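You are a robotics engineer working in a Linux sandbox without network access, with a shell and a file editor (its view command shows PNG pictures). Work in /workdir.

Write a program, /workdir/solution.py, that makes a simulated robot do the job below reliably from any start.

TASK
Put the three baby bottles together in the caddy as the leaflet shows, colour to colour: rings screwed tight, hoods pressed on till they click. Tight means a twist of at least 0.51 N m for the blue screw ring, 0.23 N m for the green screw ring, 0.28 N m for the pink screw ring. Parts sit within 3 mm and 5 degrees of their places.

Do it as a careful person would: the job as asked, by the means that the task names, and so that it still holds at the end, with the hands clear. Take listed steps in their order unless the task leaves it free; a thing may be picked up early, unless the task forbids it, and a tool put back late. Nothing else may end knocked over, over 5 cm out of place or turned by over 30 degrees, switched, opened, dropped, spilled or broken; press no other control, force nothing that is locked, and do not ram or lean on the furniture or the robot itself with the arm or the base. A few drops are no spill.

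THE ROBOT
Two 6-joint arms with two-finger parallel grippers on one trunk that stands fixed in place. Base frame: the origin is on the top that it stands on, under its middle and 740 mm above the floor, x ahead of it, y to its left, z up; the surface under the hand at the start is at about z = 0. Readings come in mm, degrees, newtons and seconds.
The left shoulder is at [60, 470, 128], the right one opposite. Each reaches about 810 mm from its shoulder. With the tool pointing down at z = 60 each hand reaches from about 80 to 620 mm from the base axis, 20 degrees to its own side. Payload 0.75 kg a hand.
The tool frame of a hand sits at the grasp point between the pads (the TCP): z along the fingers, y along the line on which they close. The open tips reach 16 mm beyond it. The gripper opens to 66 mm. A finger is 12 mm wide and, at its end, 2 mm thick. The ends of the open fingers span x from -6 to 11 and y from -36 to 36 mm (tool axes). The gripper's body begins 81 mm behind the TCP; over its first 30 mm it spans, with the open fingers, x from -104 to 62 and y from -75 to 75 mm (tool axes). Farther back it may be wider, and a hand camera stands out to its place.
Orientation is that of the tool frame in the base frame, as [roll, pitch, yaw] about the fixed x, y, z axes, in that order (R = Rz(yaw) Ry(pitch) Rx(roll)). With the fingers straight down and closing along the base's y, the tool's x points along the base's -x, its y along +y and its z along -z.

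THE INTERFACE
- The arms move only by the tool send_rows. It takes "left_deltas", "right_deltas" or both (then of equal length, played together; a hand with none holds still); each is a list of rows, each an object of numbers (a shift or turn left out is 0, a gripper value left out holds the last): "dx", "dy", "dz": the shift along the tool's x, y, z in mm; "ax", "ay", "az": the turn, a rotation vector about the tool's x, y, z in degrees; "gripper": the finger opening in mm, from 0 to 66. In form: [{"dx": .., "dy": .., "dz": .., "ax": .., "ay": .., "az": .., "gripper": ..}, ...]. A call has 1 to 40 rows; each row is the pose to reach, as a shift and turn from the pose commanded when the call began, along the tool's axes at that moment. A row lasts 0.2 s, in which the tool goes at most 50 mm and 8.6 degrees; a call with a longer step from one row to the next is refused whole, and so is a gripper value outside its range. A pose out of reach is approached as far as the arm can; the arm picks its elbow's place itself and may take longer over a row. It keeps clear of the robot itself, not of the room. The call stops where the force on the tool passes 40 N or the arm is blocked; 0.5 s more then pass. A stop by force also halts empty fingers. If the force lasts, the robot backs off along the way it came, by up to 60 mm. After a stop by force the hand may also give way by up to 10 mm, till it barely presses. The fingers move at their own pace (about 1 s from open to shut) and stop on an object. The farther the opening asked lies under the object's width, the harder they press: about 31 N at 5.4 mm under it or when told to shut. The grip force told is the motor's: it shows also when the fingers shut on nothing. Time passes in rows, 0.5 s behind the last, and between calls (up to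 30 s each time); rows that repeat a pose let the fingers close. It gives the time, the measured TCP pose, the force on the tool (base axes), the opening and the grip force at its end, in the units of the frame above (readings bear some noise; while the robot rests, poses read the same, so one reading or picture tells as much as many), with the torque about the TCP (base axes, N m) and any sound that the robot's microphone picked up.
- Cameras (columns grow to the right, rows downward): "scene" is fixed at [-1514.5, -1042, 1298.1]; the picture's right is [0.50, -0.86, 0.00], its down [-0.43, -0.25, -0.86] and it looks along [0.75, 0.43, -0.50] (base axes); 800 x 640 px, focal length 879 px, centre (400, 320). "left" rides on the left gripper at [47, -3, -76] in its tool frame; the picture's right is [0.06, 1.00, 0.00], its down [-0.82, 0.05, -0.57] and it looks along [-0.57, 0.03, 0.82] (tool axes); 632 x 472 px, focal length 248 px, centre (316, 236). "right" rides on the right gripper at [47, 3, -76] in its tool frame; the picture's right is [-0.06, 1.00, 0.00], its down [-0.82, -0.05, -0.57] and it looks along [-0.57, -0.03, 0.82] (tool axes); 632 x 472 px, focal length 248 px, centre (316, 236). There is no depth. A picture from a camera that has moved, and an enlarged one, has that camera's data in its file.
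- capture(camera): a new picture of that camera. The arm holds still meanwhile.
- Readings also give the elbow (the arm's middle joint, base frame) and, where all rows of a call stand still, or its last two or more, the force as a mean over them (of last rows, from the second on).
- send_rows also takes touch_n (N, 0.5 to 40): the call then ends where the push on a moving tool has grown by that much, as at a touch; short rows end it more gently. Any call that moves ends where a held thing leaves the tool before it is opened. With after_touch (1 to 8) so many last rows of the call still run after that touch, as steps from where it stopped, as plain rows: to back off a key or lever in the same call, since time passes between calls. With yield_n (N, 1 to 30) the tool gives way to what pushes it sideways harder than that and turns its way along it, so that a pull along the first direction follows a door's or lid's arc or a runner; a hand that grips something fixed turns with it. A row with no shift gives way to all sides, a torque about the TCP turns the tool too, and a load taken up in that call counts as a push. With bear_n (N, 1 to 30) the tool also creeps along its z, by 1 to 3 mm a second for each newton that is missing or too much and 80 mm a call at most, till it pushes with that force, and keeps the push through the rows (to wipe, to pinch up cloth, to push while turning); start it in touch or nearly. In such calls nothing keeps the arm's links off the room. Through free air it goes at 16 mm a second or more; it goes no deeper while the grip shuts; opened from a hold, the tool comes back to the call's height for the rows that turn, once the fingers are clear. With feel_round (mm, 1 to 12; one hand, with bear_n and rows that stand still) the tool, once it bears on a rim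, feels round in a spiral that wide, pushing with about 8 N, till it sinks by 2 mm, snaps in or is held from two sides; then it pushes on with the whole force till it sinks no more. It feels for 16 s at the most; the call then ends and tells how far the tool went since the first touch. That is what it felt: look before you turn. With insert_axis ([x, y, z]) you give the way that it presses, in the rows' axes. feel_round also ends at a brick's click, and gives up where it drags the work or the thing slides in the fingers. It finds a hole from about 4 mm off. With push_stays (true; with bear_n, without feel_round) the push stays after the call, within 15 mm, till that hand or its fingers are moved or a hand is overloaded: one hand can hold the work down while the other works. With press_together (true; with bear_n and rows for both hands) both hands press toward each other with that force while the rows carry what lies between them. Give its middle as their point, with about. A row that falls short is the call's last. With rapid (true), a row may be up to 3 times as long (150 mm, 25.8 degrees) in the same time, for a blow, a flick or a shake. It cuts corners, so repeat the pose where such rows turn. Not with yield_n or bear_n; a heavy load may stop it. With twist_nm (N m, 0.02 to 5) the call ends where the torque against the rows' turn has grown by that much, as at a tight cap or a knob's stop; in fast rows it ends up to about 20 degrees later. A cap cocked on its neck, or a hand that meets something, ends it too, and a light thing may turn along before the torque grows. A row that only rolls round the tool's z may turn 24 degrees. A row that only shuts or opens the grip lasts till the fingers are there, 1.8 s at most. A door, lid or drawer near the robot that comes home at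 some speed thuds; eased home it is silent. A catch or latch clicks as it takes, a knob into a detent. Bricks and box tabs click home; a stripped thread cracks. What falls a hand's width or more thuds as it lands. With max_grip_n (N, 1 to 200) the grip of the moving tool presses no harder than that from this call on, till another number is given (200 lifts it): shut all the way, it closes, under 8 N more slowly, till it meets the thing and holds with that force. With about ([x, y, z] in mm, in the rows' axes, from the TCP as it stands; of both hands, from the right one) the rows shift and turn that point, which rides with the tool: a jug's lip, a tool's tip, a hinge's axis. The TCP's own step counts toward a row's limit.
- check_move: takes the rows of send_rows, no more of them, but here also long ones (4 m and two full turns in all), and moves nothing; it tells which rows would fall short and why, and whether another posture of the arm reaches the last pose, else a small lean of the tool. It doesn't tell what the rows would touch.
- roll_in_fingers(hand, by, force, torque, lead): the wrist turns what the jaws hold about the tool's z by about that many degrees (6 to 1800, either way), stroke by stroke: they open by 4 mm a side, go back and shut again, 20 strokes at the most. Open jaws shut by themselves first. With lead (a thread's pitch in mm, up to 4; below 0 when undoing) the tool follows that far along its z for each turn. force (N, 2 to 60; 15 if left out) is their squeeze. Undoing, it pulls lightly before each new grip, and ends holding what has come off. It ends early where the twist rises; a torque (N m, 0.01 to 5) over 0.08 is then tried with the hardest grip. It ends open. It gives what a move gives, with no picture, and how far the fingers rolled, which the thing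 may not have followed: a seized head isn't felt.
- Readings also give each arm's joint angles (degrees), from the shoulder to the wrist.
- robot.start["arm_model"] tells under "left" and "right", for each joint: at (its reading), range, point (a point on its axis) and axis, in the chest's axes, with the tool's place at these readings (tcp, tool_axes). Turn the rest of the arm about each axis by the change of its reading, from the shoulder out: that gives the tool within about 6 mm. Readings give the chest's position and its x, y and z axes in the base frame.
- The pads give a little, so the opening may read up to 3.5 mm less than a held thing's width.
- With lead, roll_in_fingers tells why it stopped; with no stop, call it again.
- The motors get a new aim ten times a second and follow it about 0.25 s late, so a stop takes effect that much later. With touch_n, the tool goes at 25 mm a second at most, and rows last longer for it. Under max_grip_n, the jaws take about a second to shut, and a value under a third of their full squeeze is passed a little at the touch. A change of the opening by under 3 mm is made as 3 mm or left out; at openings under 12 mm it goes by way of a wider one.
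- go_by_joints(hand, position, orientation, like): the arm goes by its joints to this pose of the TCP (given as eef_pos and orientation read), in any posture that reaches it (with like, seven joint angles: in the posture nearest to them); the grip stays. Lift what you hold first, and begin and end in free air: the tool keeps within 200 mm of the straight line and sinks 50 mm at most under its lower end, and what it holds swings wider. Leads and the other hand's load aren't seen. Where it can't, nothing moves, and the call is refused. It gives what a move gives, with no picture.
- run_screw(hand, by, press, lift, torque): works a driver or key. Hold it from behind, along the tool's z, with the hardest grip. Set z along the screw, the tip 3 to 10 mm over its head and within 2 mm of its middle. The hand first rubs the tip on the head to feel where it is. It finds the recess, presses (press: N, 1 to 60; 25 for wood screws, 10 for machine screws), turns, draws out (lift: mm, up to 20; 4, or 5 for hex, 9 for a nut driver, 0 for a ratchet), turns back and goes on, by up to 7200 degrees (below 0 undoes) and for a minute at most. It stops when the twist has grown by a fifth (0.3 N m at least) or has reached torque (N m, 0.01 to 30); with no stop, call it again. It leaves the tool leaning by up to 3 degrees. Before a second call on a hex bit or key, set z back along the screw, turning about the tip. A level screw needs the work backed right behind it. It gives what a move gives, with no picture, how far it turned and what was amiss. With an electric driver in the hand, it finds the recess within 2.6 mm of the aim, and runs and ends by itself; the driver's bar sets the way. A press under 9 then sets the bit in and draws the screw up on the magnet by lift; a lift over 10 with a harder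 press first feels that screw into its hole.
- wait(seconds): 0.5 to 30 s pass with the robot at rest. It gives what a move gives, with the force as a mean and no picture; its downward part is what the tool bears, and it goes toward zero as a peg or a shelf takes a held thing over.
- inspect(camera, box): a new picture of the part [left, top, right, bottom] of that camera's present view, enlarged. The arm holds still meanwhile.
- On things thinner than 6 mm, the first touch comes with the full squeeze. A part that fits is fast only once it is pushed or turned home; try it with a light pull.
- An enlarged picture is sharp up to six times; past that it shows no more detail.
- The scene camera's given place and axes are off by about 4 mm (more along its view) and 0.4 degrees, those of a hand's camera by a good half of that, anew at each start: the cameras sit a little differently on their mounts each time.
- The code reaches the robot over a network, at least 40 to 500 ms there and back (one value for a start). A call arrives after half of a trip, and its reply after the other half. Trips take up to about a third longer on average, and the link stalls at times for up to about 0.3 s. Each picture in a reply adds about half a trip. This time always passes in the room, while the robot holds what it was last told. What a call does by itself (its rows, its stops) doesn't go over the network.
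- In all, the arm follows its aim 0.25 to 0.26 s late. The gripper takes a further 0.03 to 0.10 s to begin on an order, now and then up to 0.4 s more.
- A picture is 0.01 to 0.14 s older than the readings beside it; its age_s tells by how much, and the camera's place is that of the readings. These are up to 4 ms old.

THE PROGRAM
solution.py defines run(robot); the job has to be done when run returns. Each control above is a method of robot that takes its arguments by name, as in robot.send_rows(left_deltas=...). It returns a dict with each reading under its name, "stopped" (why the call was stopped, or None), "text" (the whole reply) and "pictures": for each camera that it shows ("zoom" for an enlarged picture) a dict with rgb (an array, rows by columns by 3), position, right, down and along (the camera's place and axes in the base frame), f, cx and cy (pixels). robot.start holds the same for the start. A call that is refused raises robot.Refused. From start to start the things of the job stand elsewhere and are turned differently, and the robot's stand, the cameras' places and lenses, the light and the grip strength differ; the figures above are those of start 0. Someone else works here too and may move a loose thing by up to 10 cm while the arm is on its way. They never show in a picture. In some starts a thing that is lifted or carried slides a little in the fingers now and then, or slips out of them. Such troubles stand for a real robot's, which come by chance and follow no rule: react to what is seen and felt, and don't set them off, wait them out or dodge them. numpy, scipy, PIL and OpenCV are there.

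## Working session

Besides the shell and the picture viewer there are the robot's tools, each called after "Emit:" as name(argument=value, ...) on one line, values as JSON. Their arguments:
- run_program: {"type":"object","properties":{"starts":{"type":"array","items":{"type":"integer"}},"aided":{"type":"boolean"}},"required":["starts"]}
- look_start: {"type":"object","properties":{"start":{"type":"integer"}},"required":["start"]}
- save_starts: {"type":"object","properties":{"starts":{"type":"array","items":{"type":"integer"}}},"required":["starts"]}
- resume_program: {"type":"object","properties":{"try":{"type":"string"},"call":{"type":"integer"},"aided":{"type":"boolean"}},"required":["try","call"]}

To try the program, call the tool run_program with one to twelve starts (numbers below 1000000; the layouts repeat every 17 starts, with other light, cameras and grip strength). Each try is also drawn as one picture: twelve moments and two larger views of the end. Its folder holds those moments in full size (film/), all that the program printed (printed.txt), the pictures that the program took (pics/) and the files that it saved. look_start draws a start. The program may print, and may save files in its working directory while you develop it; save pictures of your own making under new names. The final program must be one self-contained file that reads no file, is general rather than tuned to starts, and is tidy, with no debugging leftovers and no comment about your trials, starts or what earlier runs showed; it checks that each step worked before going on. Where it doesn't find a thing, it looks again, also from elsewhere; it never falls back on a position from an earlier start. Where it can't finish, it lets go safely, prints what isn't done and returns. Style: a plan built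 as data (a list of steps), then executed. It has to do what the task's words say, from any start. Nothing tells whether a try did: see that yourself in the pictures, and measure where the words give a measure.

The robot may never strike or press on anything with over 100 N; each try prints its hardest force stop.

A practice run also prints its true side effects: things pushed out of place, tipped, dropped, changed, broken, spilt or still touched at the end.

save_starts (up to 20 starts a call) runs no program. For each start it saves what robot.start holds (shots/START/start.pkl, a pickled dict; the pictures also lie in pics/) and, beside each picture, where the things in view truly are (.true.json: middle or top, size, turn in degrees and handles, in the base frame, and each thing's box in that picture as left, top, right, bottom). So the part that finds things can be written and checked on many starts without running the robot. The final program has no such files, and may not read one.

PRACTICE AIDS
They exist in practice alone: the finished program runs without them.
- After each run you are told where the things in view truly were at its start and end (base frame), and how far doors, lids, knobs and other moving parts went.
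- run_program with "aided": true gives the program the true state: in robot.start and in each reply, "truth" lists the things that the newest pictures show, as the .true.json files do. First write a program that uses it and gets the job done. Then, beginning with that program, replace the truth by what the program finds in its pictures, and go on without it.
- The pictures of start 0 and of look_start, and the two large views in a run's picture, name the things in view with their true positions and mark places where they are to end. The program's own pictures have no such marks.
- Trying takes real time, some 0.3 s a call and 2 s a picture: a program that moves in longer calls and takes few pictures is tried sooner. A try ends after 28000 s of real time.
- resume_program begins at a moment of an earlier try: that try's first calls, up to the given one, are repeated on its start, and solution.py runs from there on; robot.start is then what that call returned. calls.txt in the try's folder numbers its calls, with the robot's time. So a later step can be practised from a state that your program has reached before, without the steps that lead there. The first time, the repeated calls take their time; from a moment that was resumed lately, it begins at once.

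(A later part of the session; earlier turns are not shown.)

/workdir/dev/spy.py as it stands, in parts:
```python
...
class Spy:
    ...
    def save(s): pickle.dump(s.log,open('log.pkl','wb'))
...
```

View /workdir/pics/v.png

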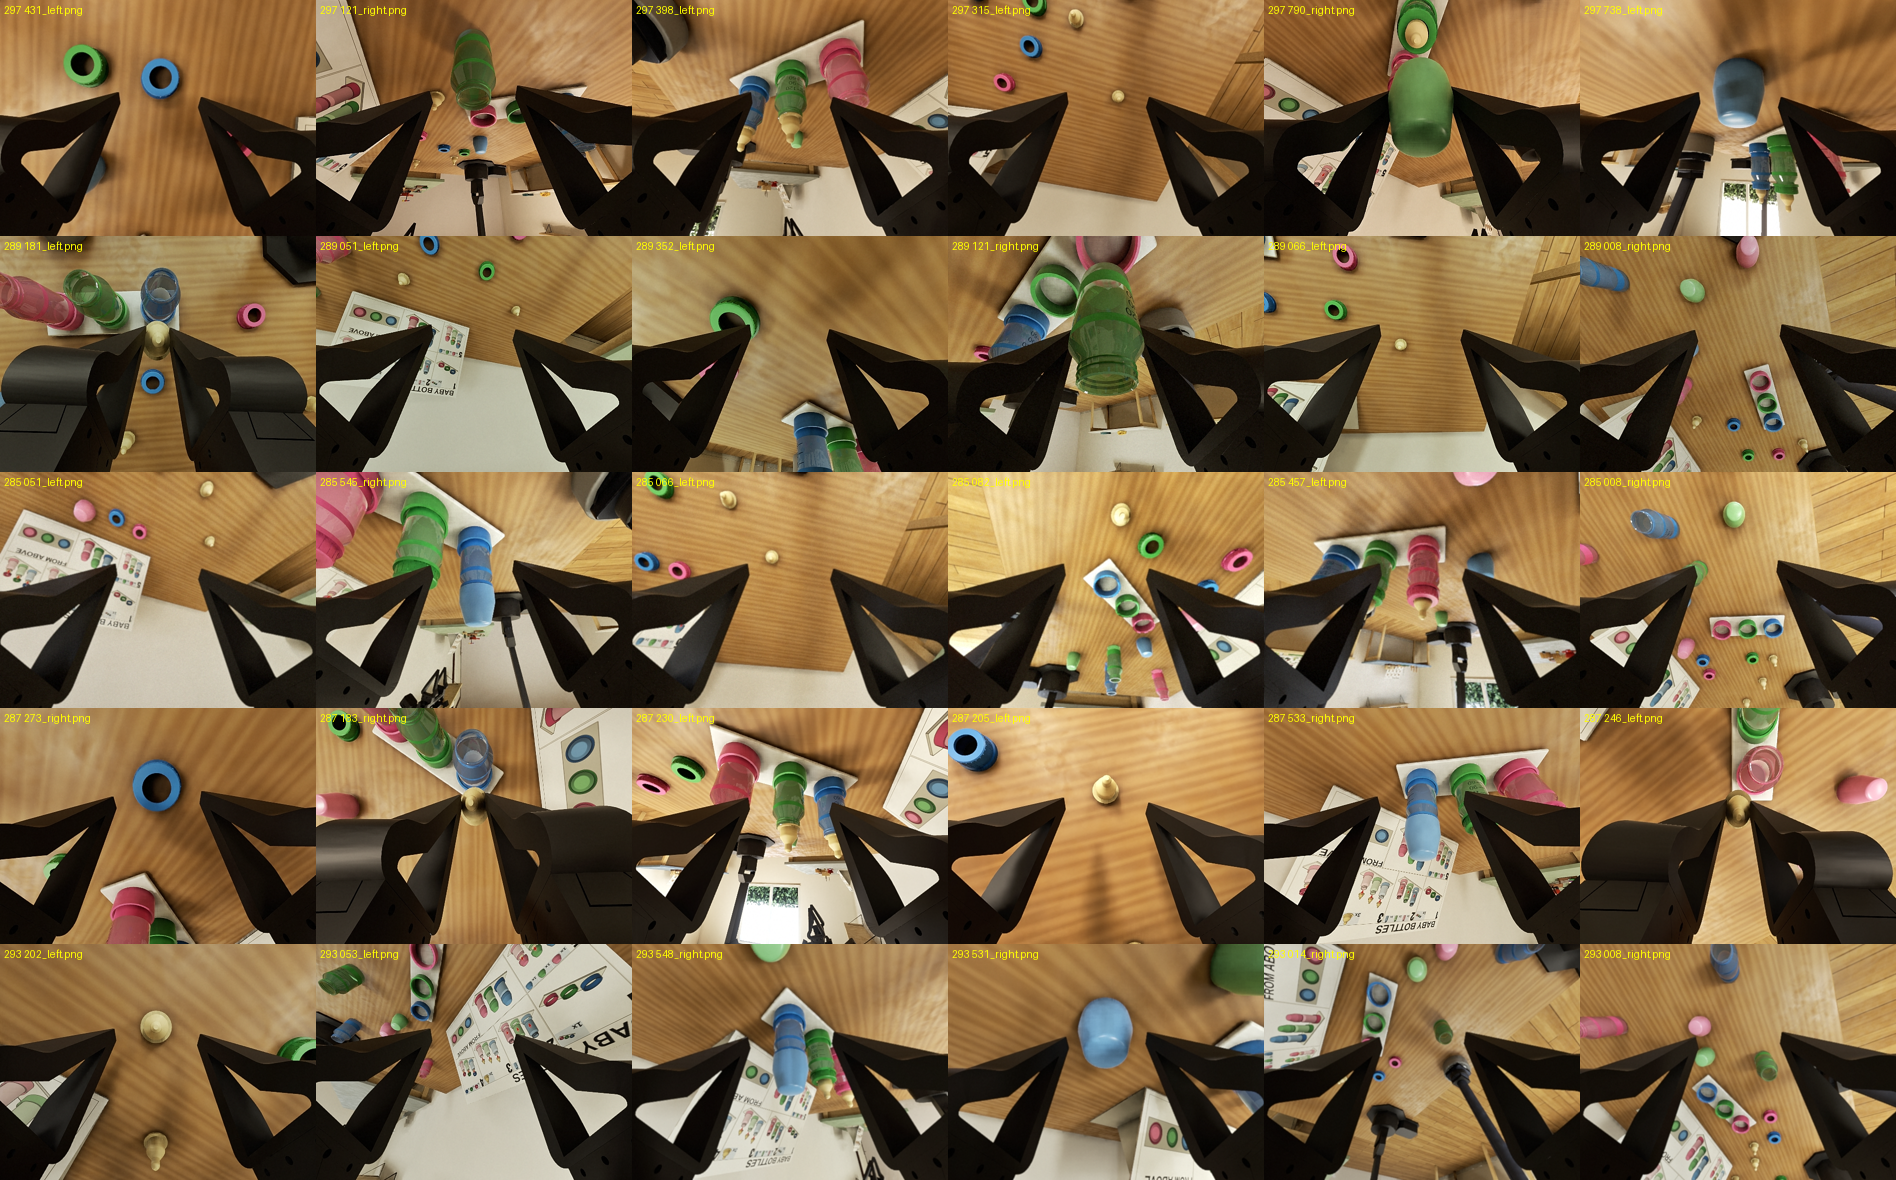

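View /workdir/runs/077_start297/film.png

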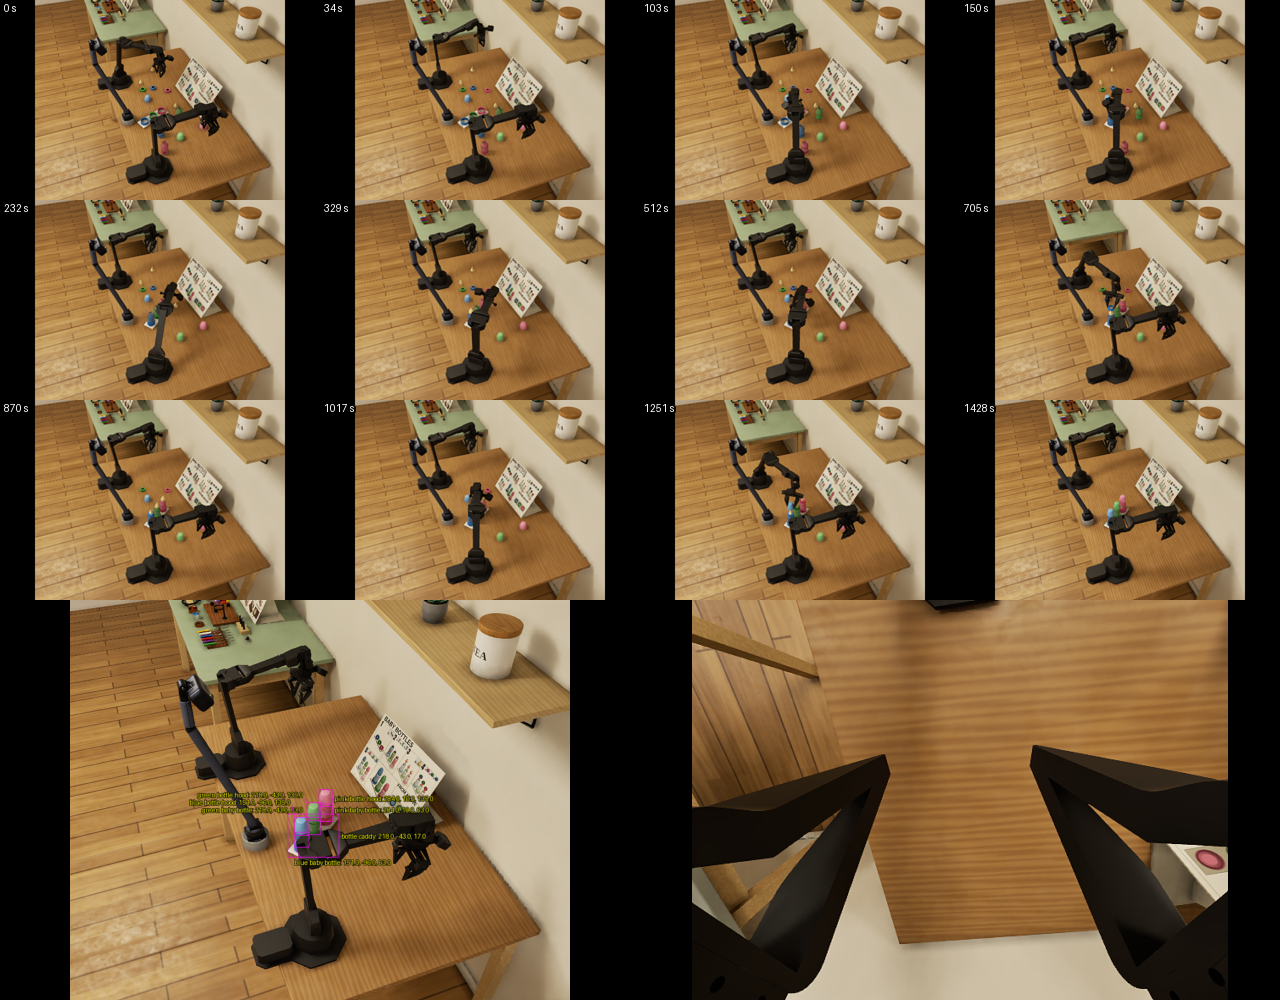

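```bash
cd /workdir; python3 - <<'E'
import glob,re,os
from PIL import Image, ImageDraw
def pics(run): return sorted(glob.glob(f'runs/{run}/pics/*.png'),key=lambda f:int(os.path.basename(f).split('_')[0]))
def sheet(rows,name,W=316,H=236):
    im=Image.new('RGB',(W*max(map(len,rows)),H*len(rows)))
    for r,row in enumerate(rows):
        for c,f in enumerate(row):
            p=Image.open(f).convert('RGB').resize((W,H)); ImageDraw.Draw(p).text((4,4),f.split('/')[1][-3:]+' '+os.path.basename(f),fill='yellow')
            im.paste(p,(W*c,H*r))
    im.save(name)
runs=['077_start297','077_start289','075_start285','075_start287','075_start293']
sheet([[pics(r)[k] for k in (-22,-19,-18,-17,-16,-1)] for r in runs],'pics/v.png')
f=[x for x in pics('077_start297') if 170<int(os.path.basename(x).split('_')[0])<385]
print(len(f)); f=f[:36]
sheet([f[i:i+6] for i in range(0,len(f),6)],'pics/w.png')
E
```

```text
42
```

View /workdir/pics/v.png

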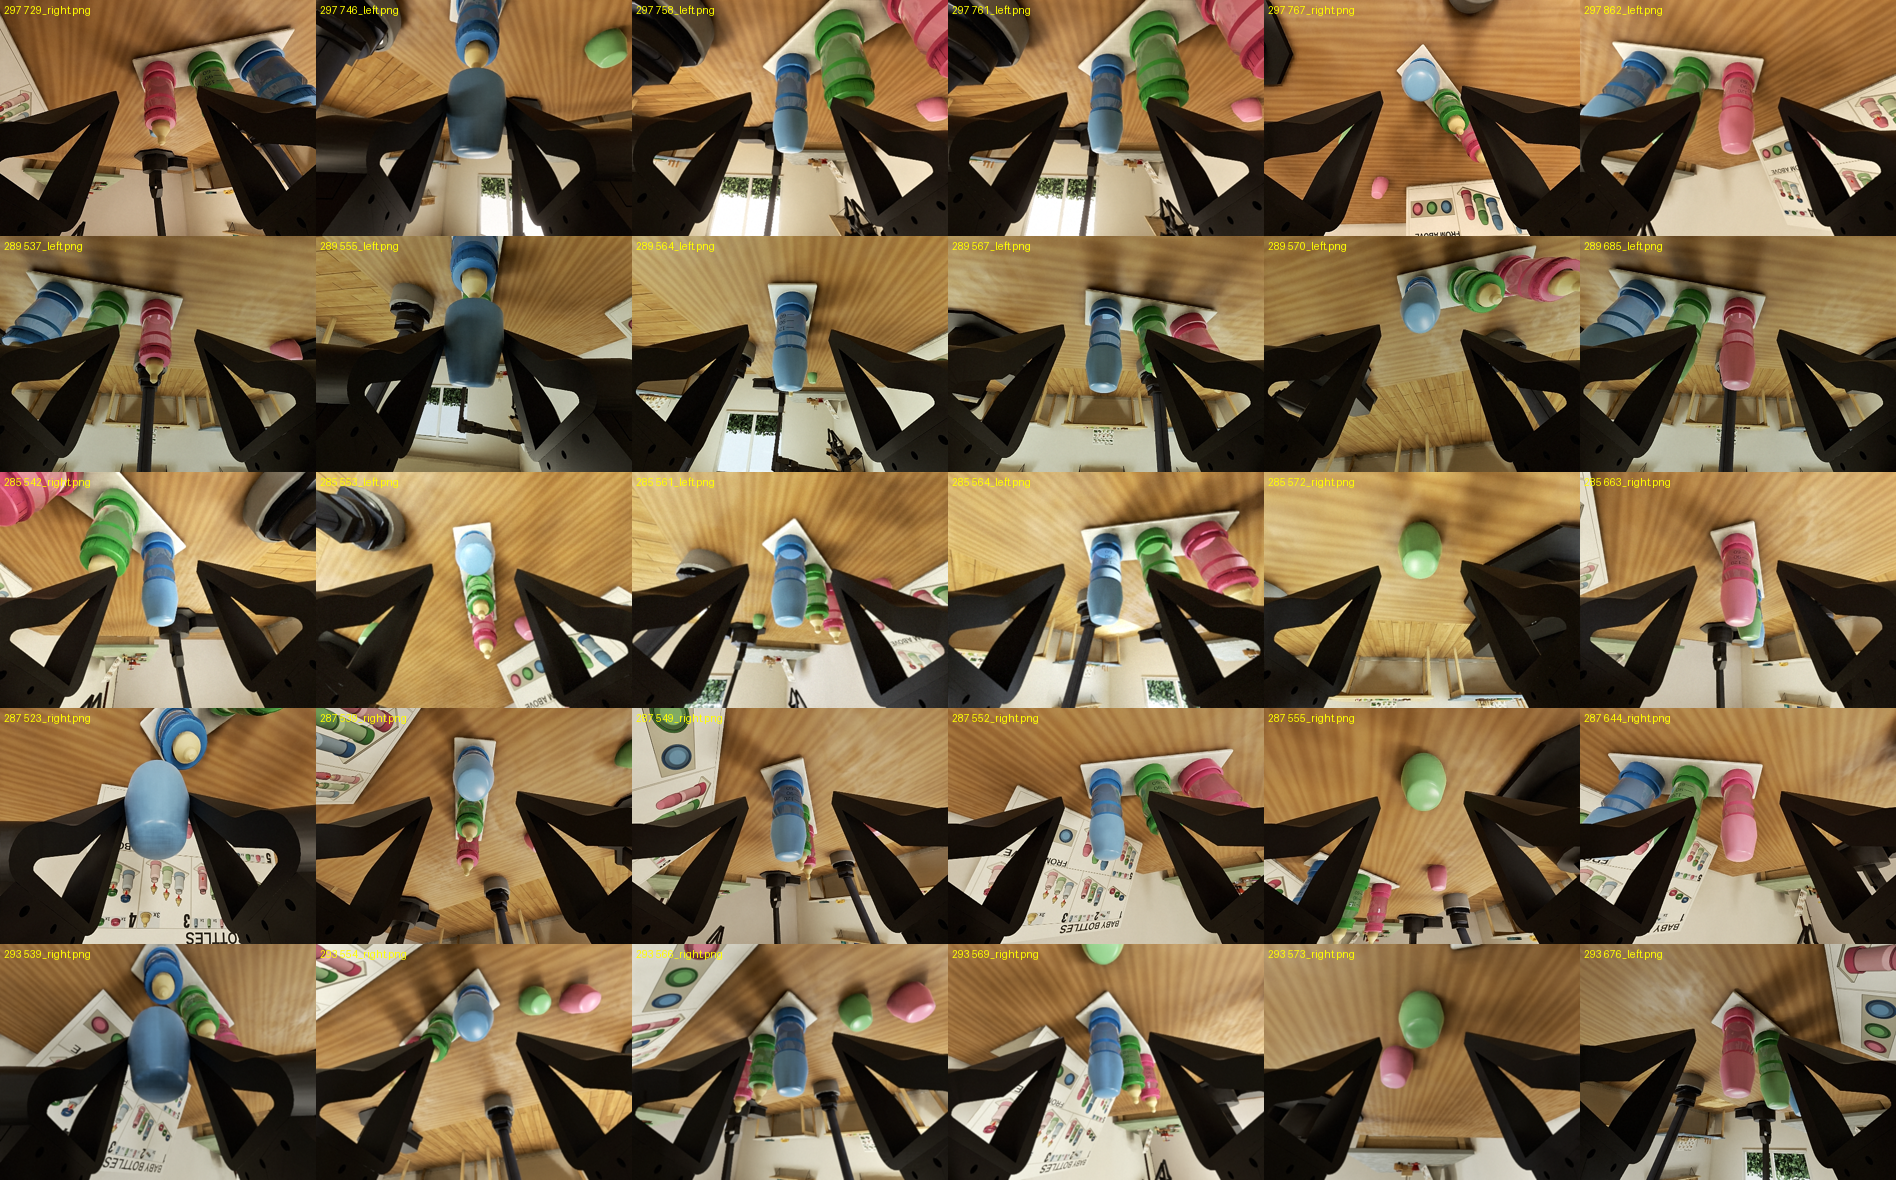

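View /workdir/pics/w.png

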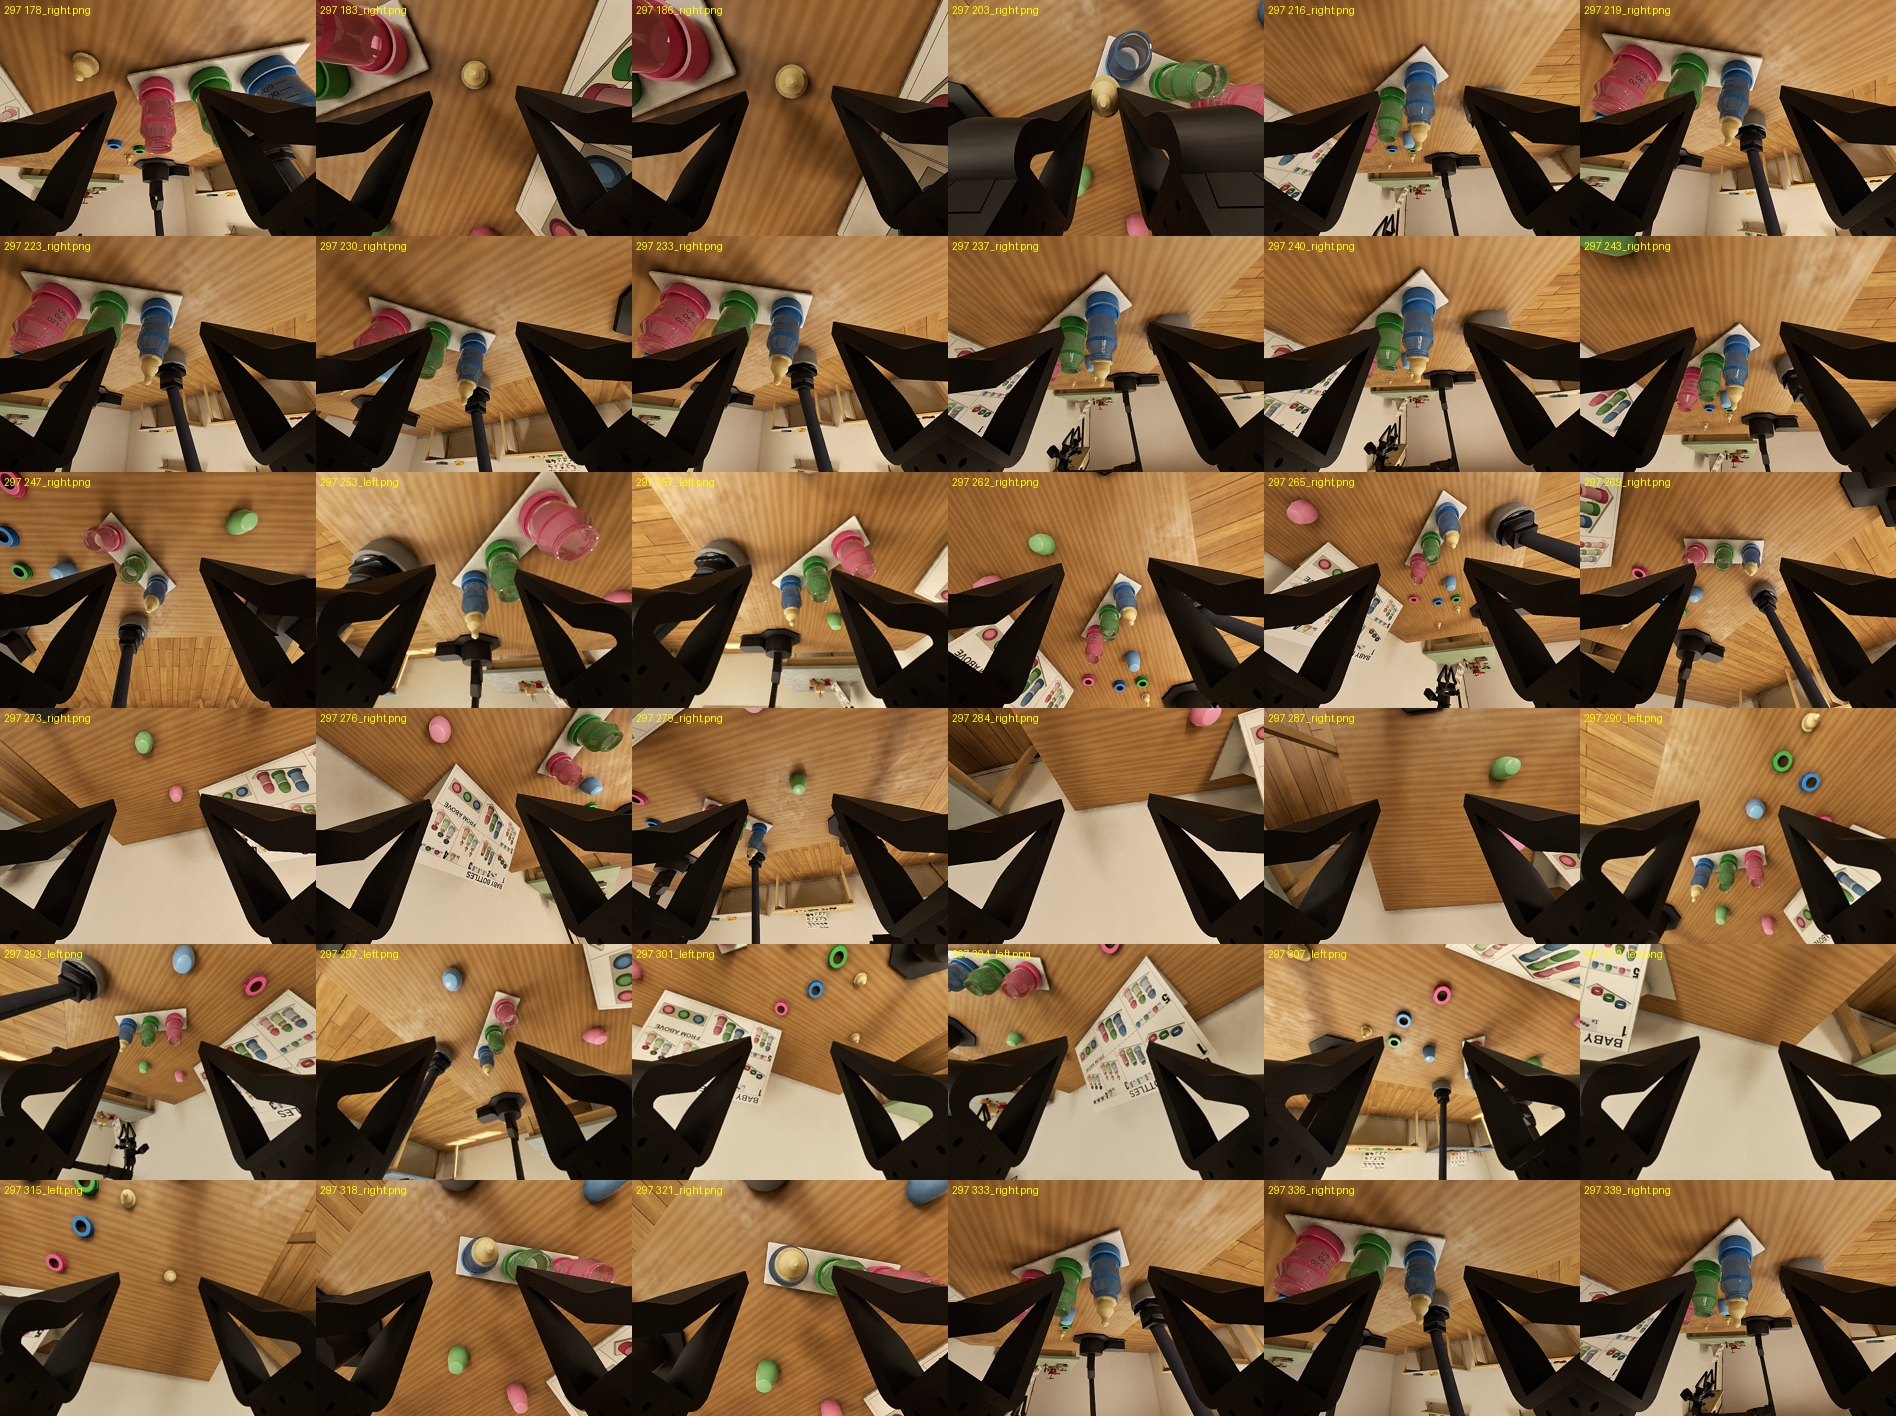

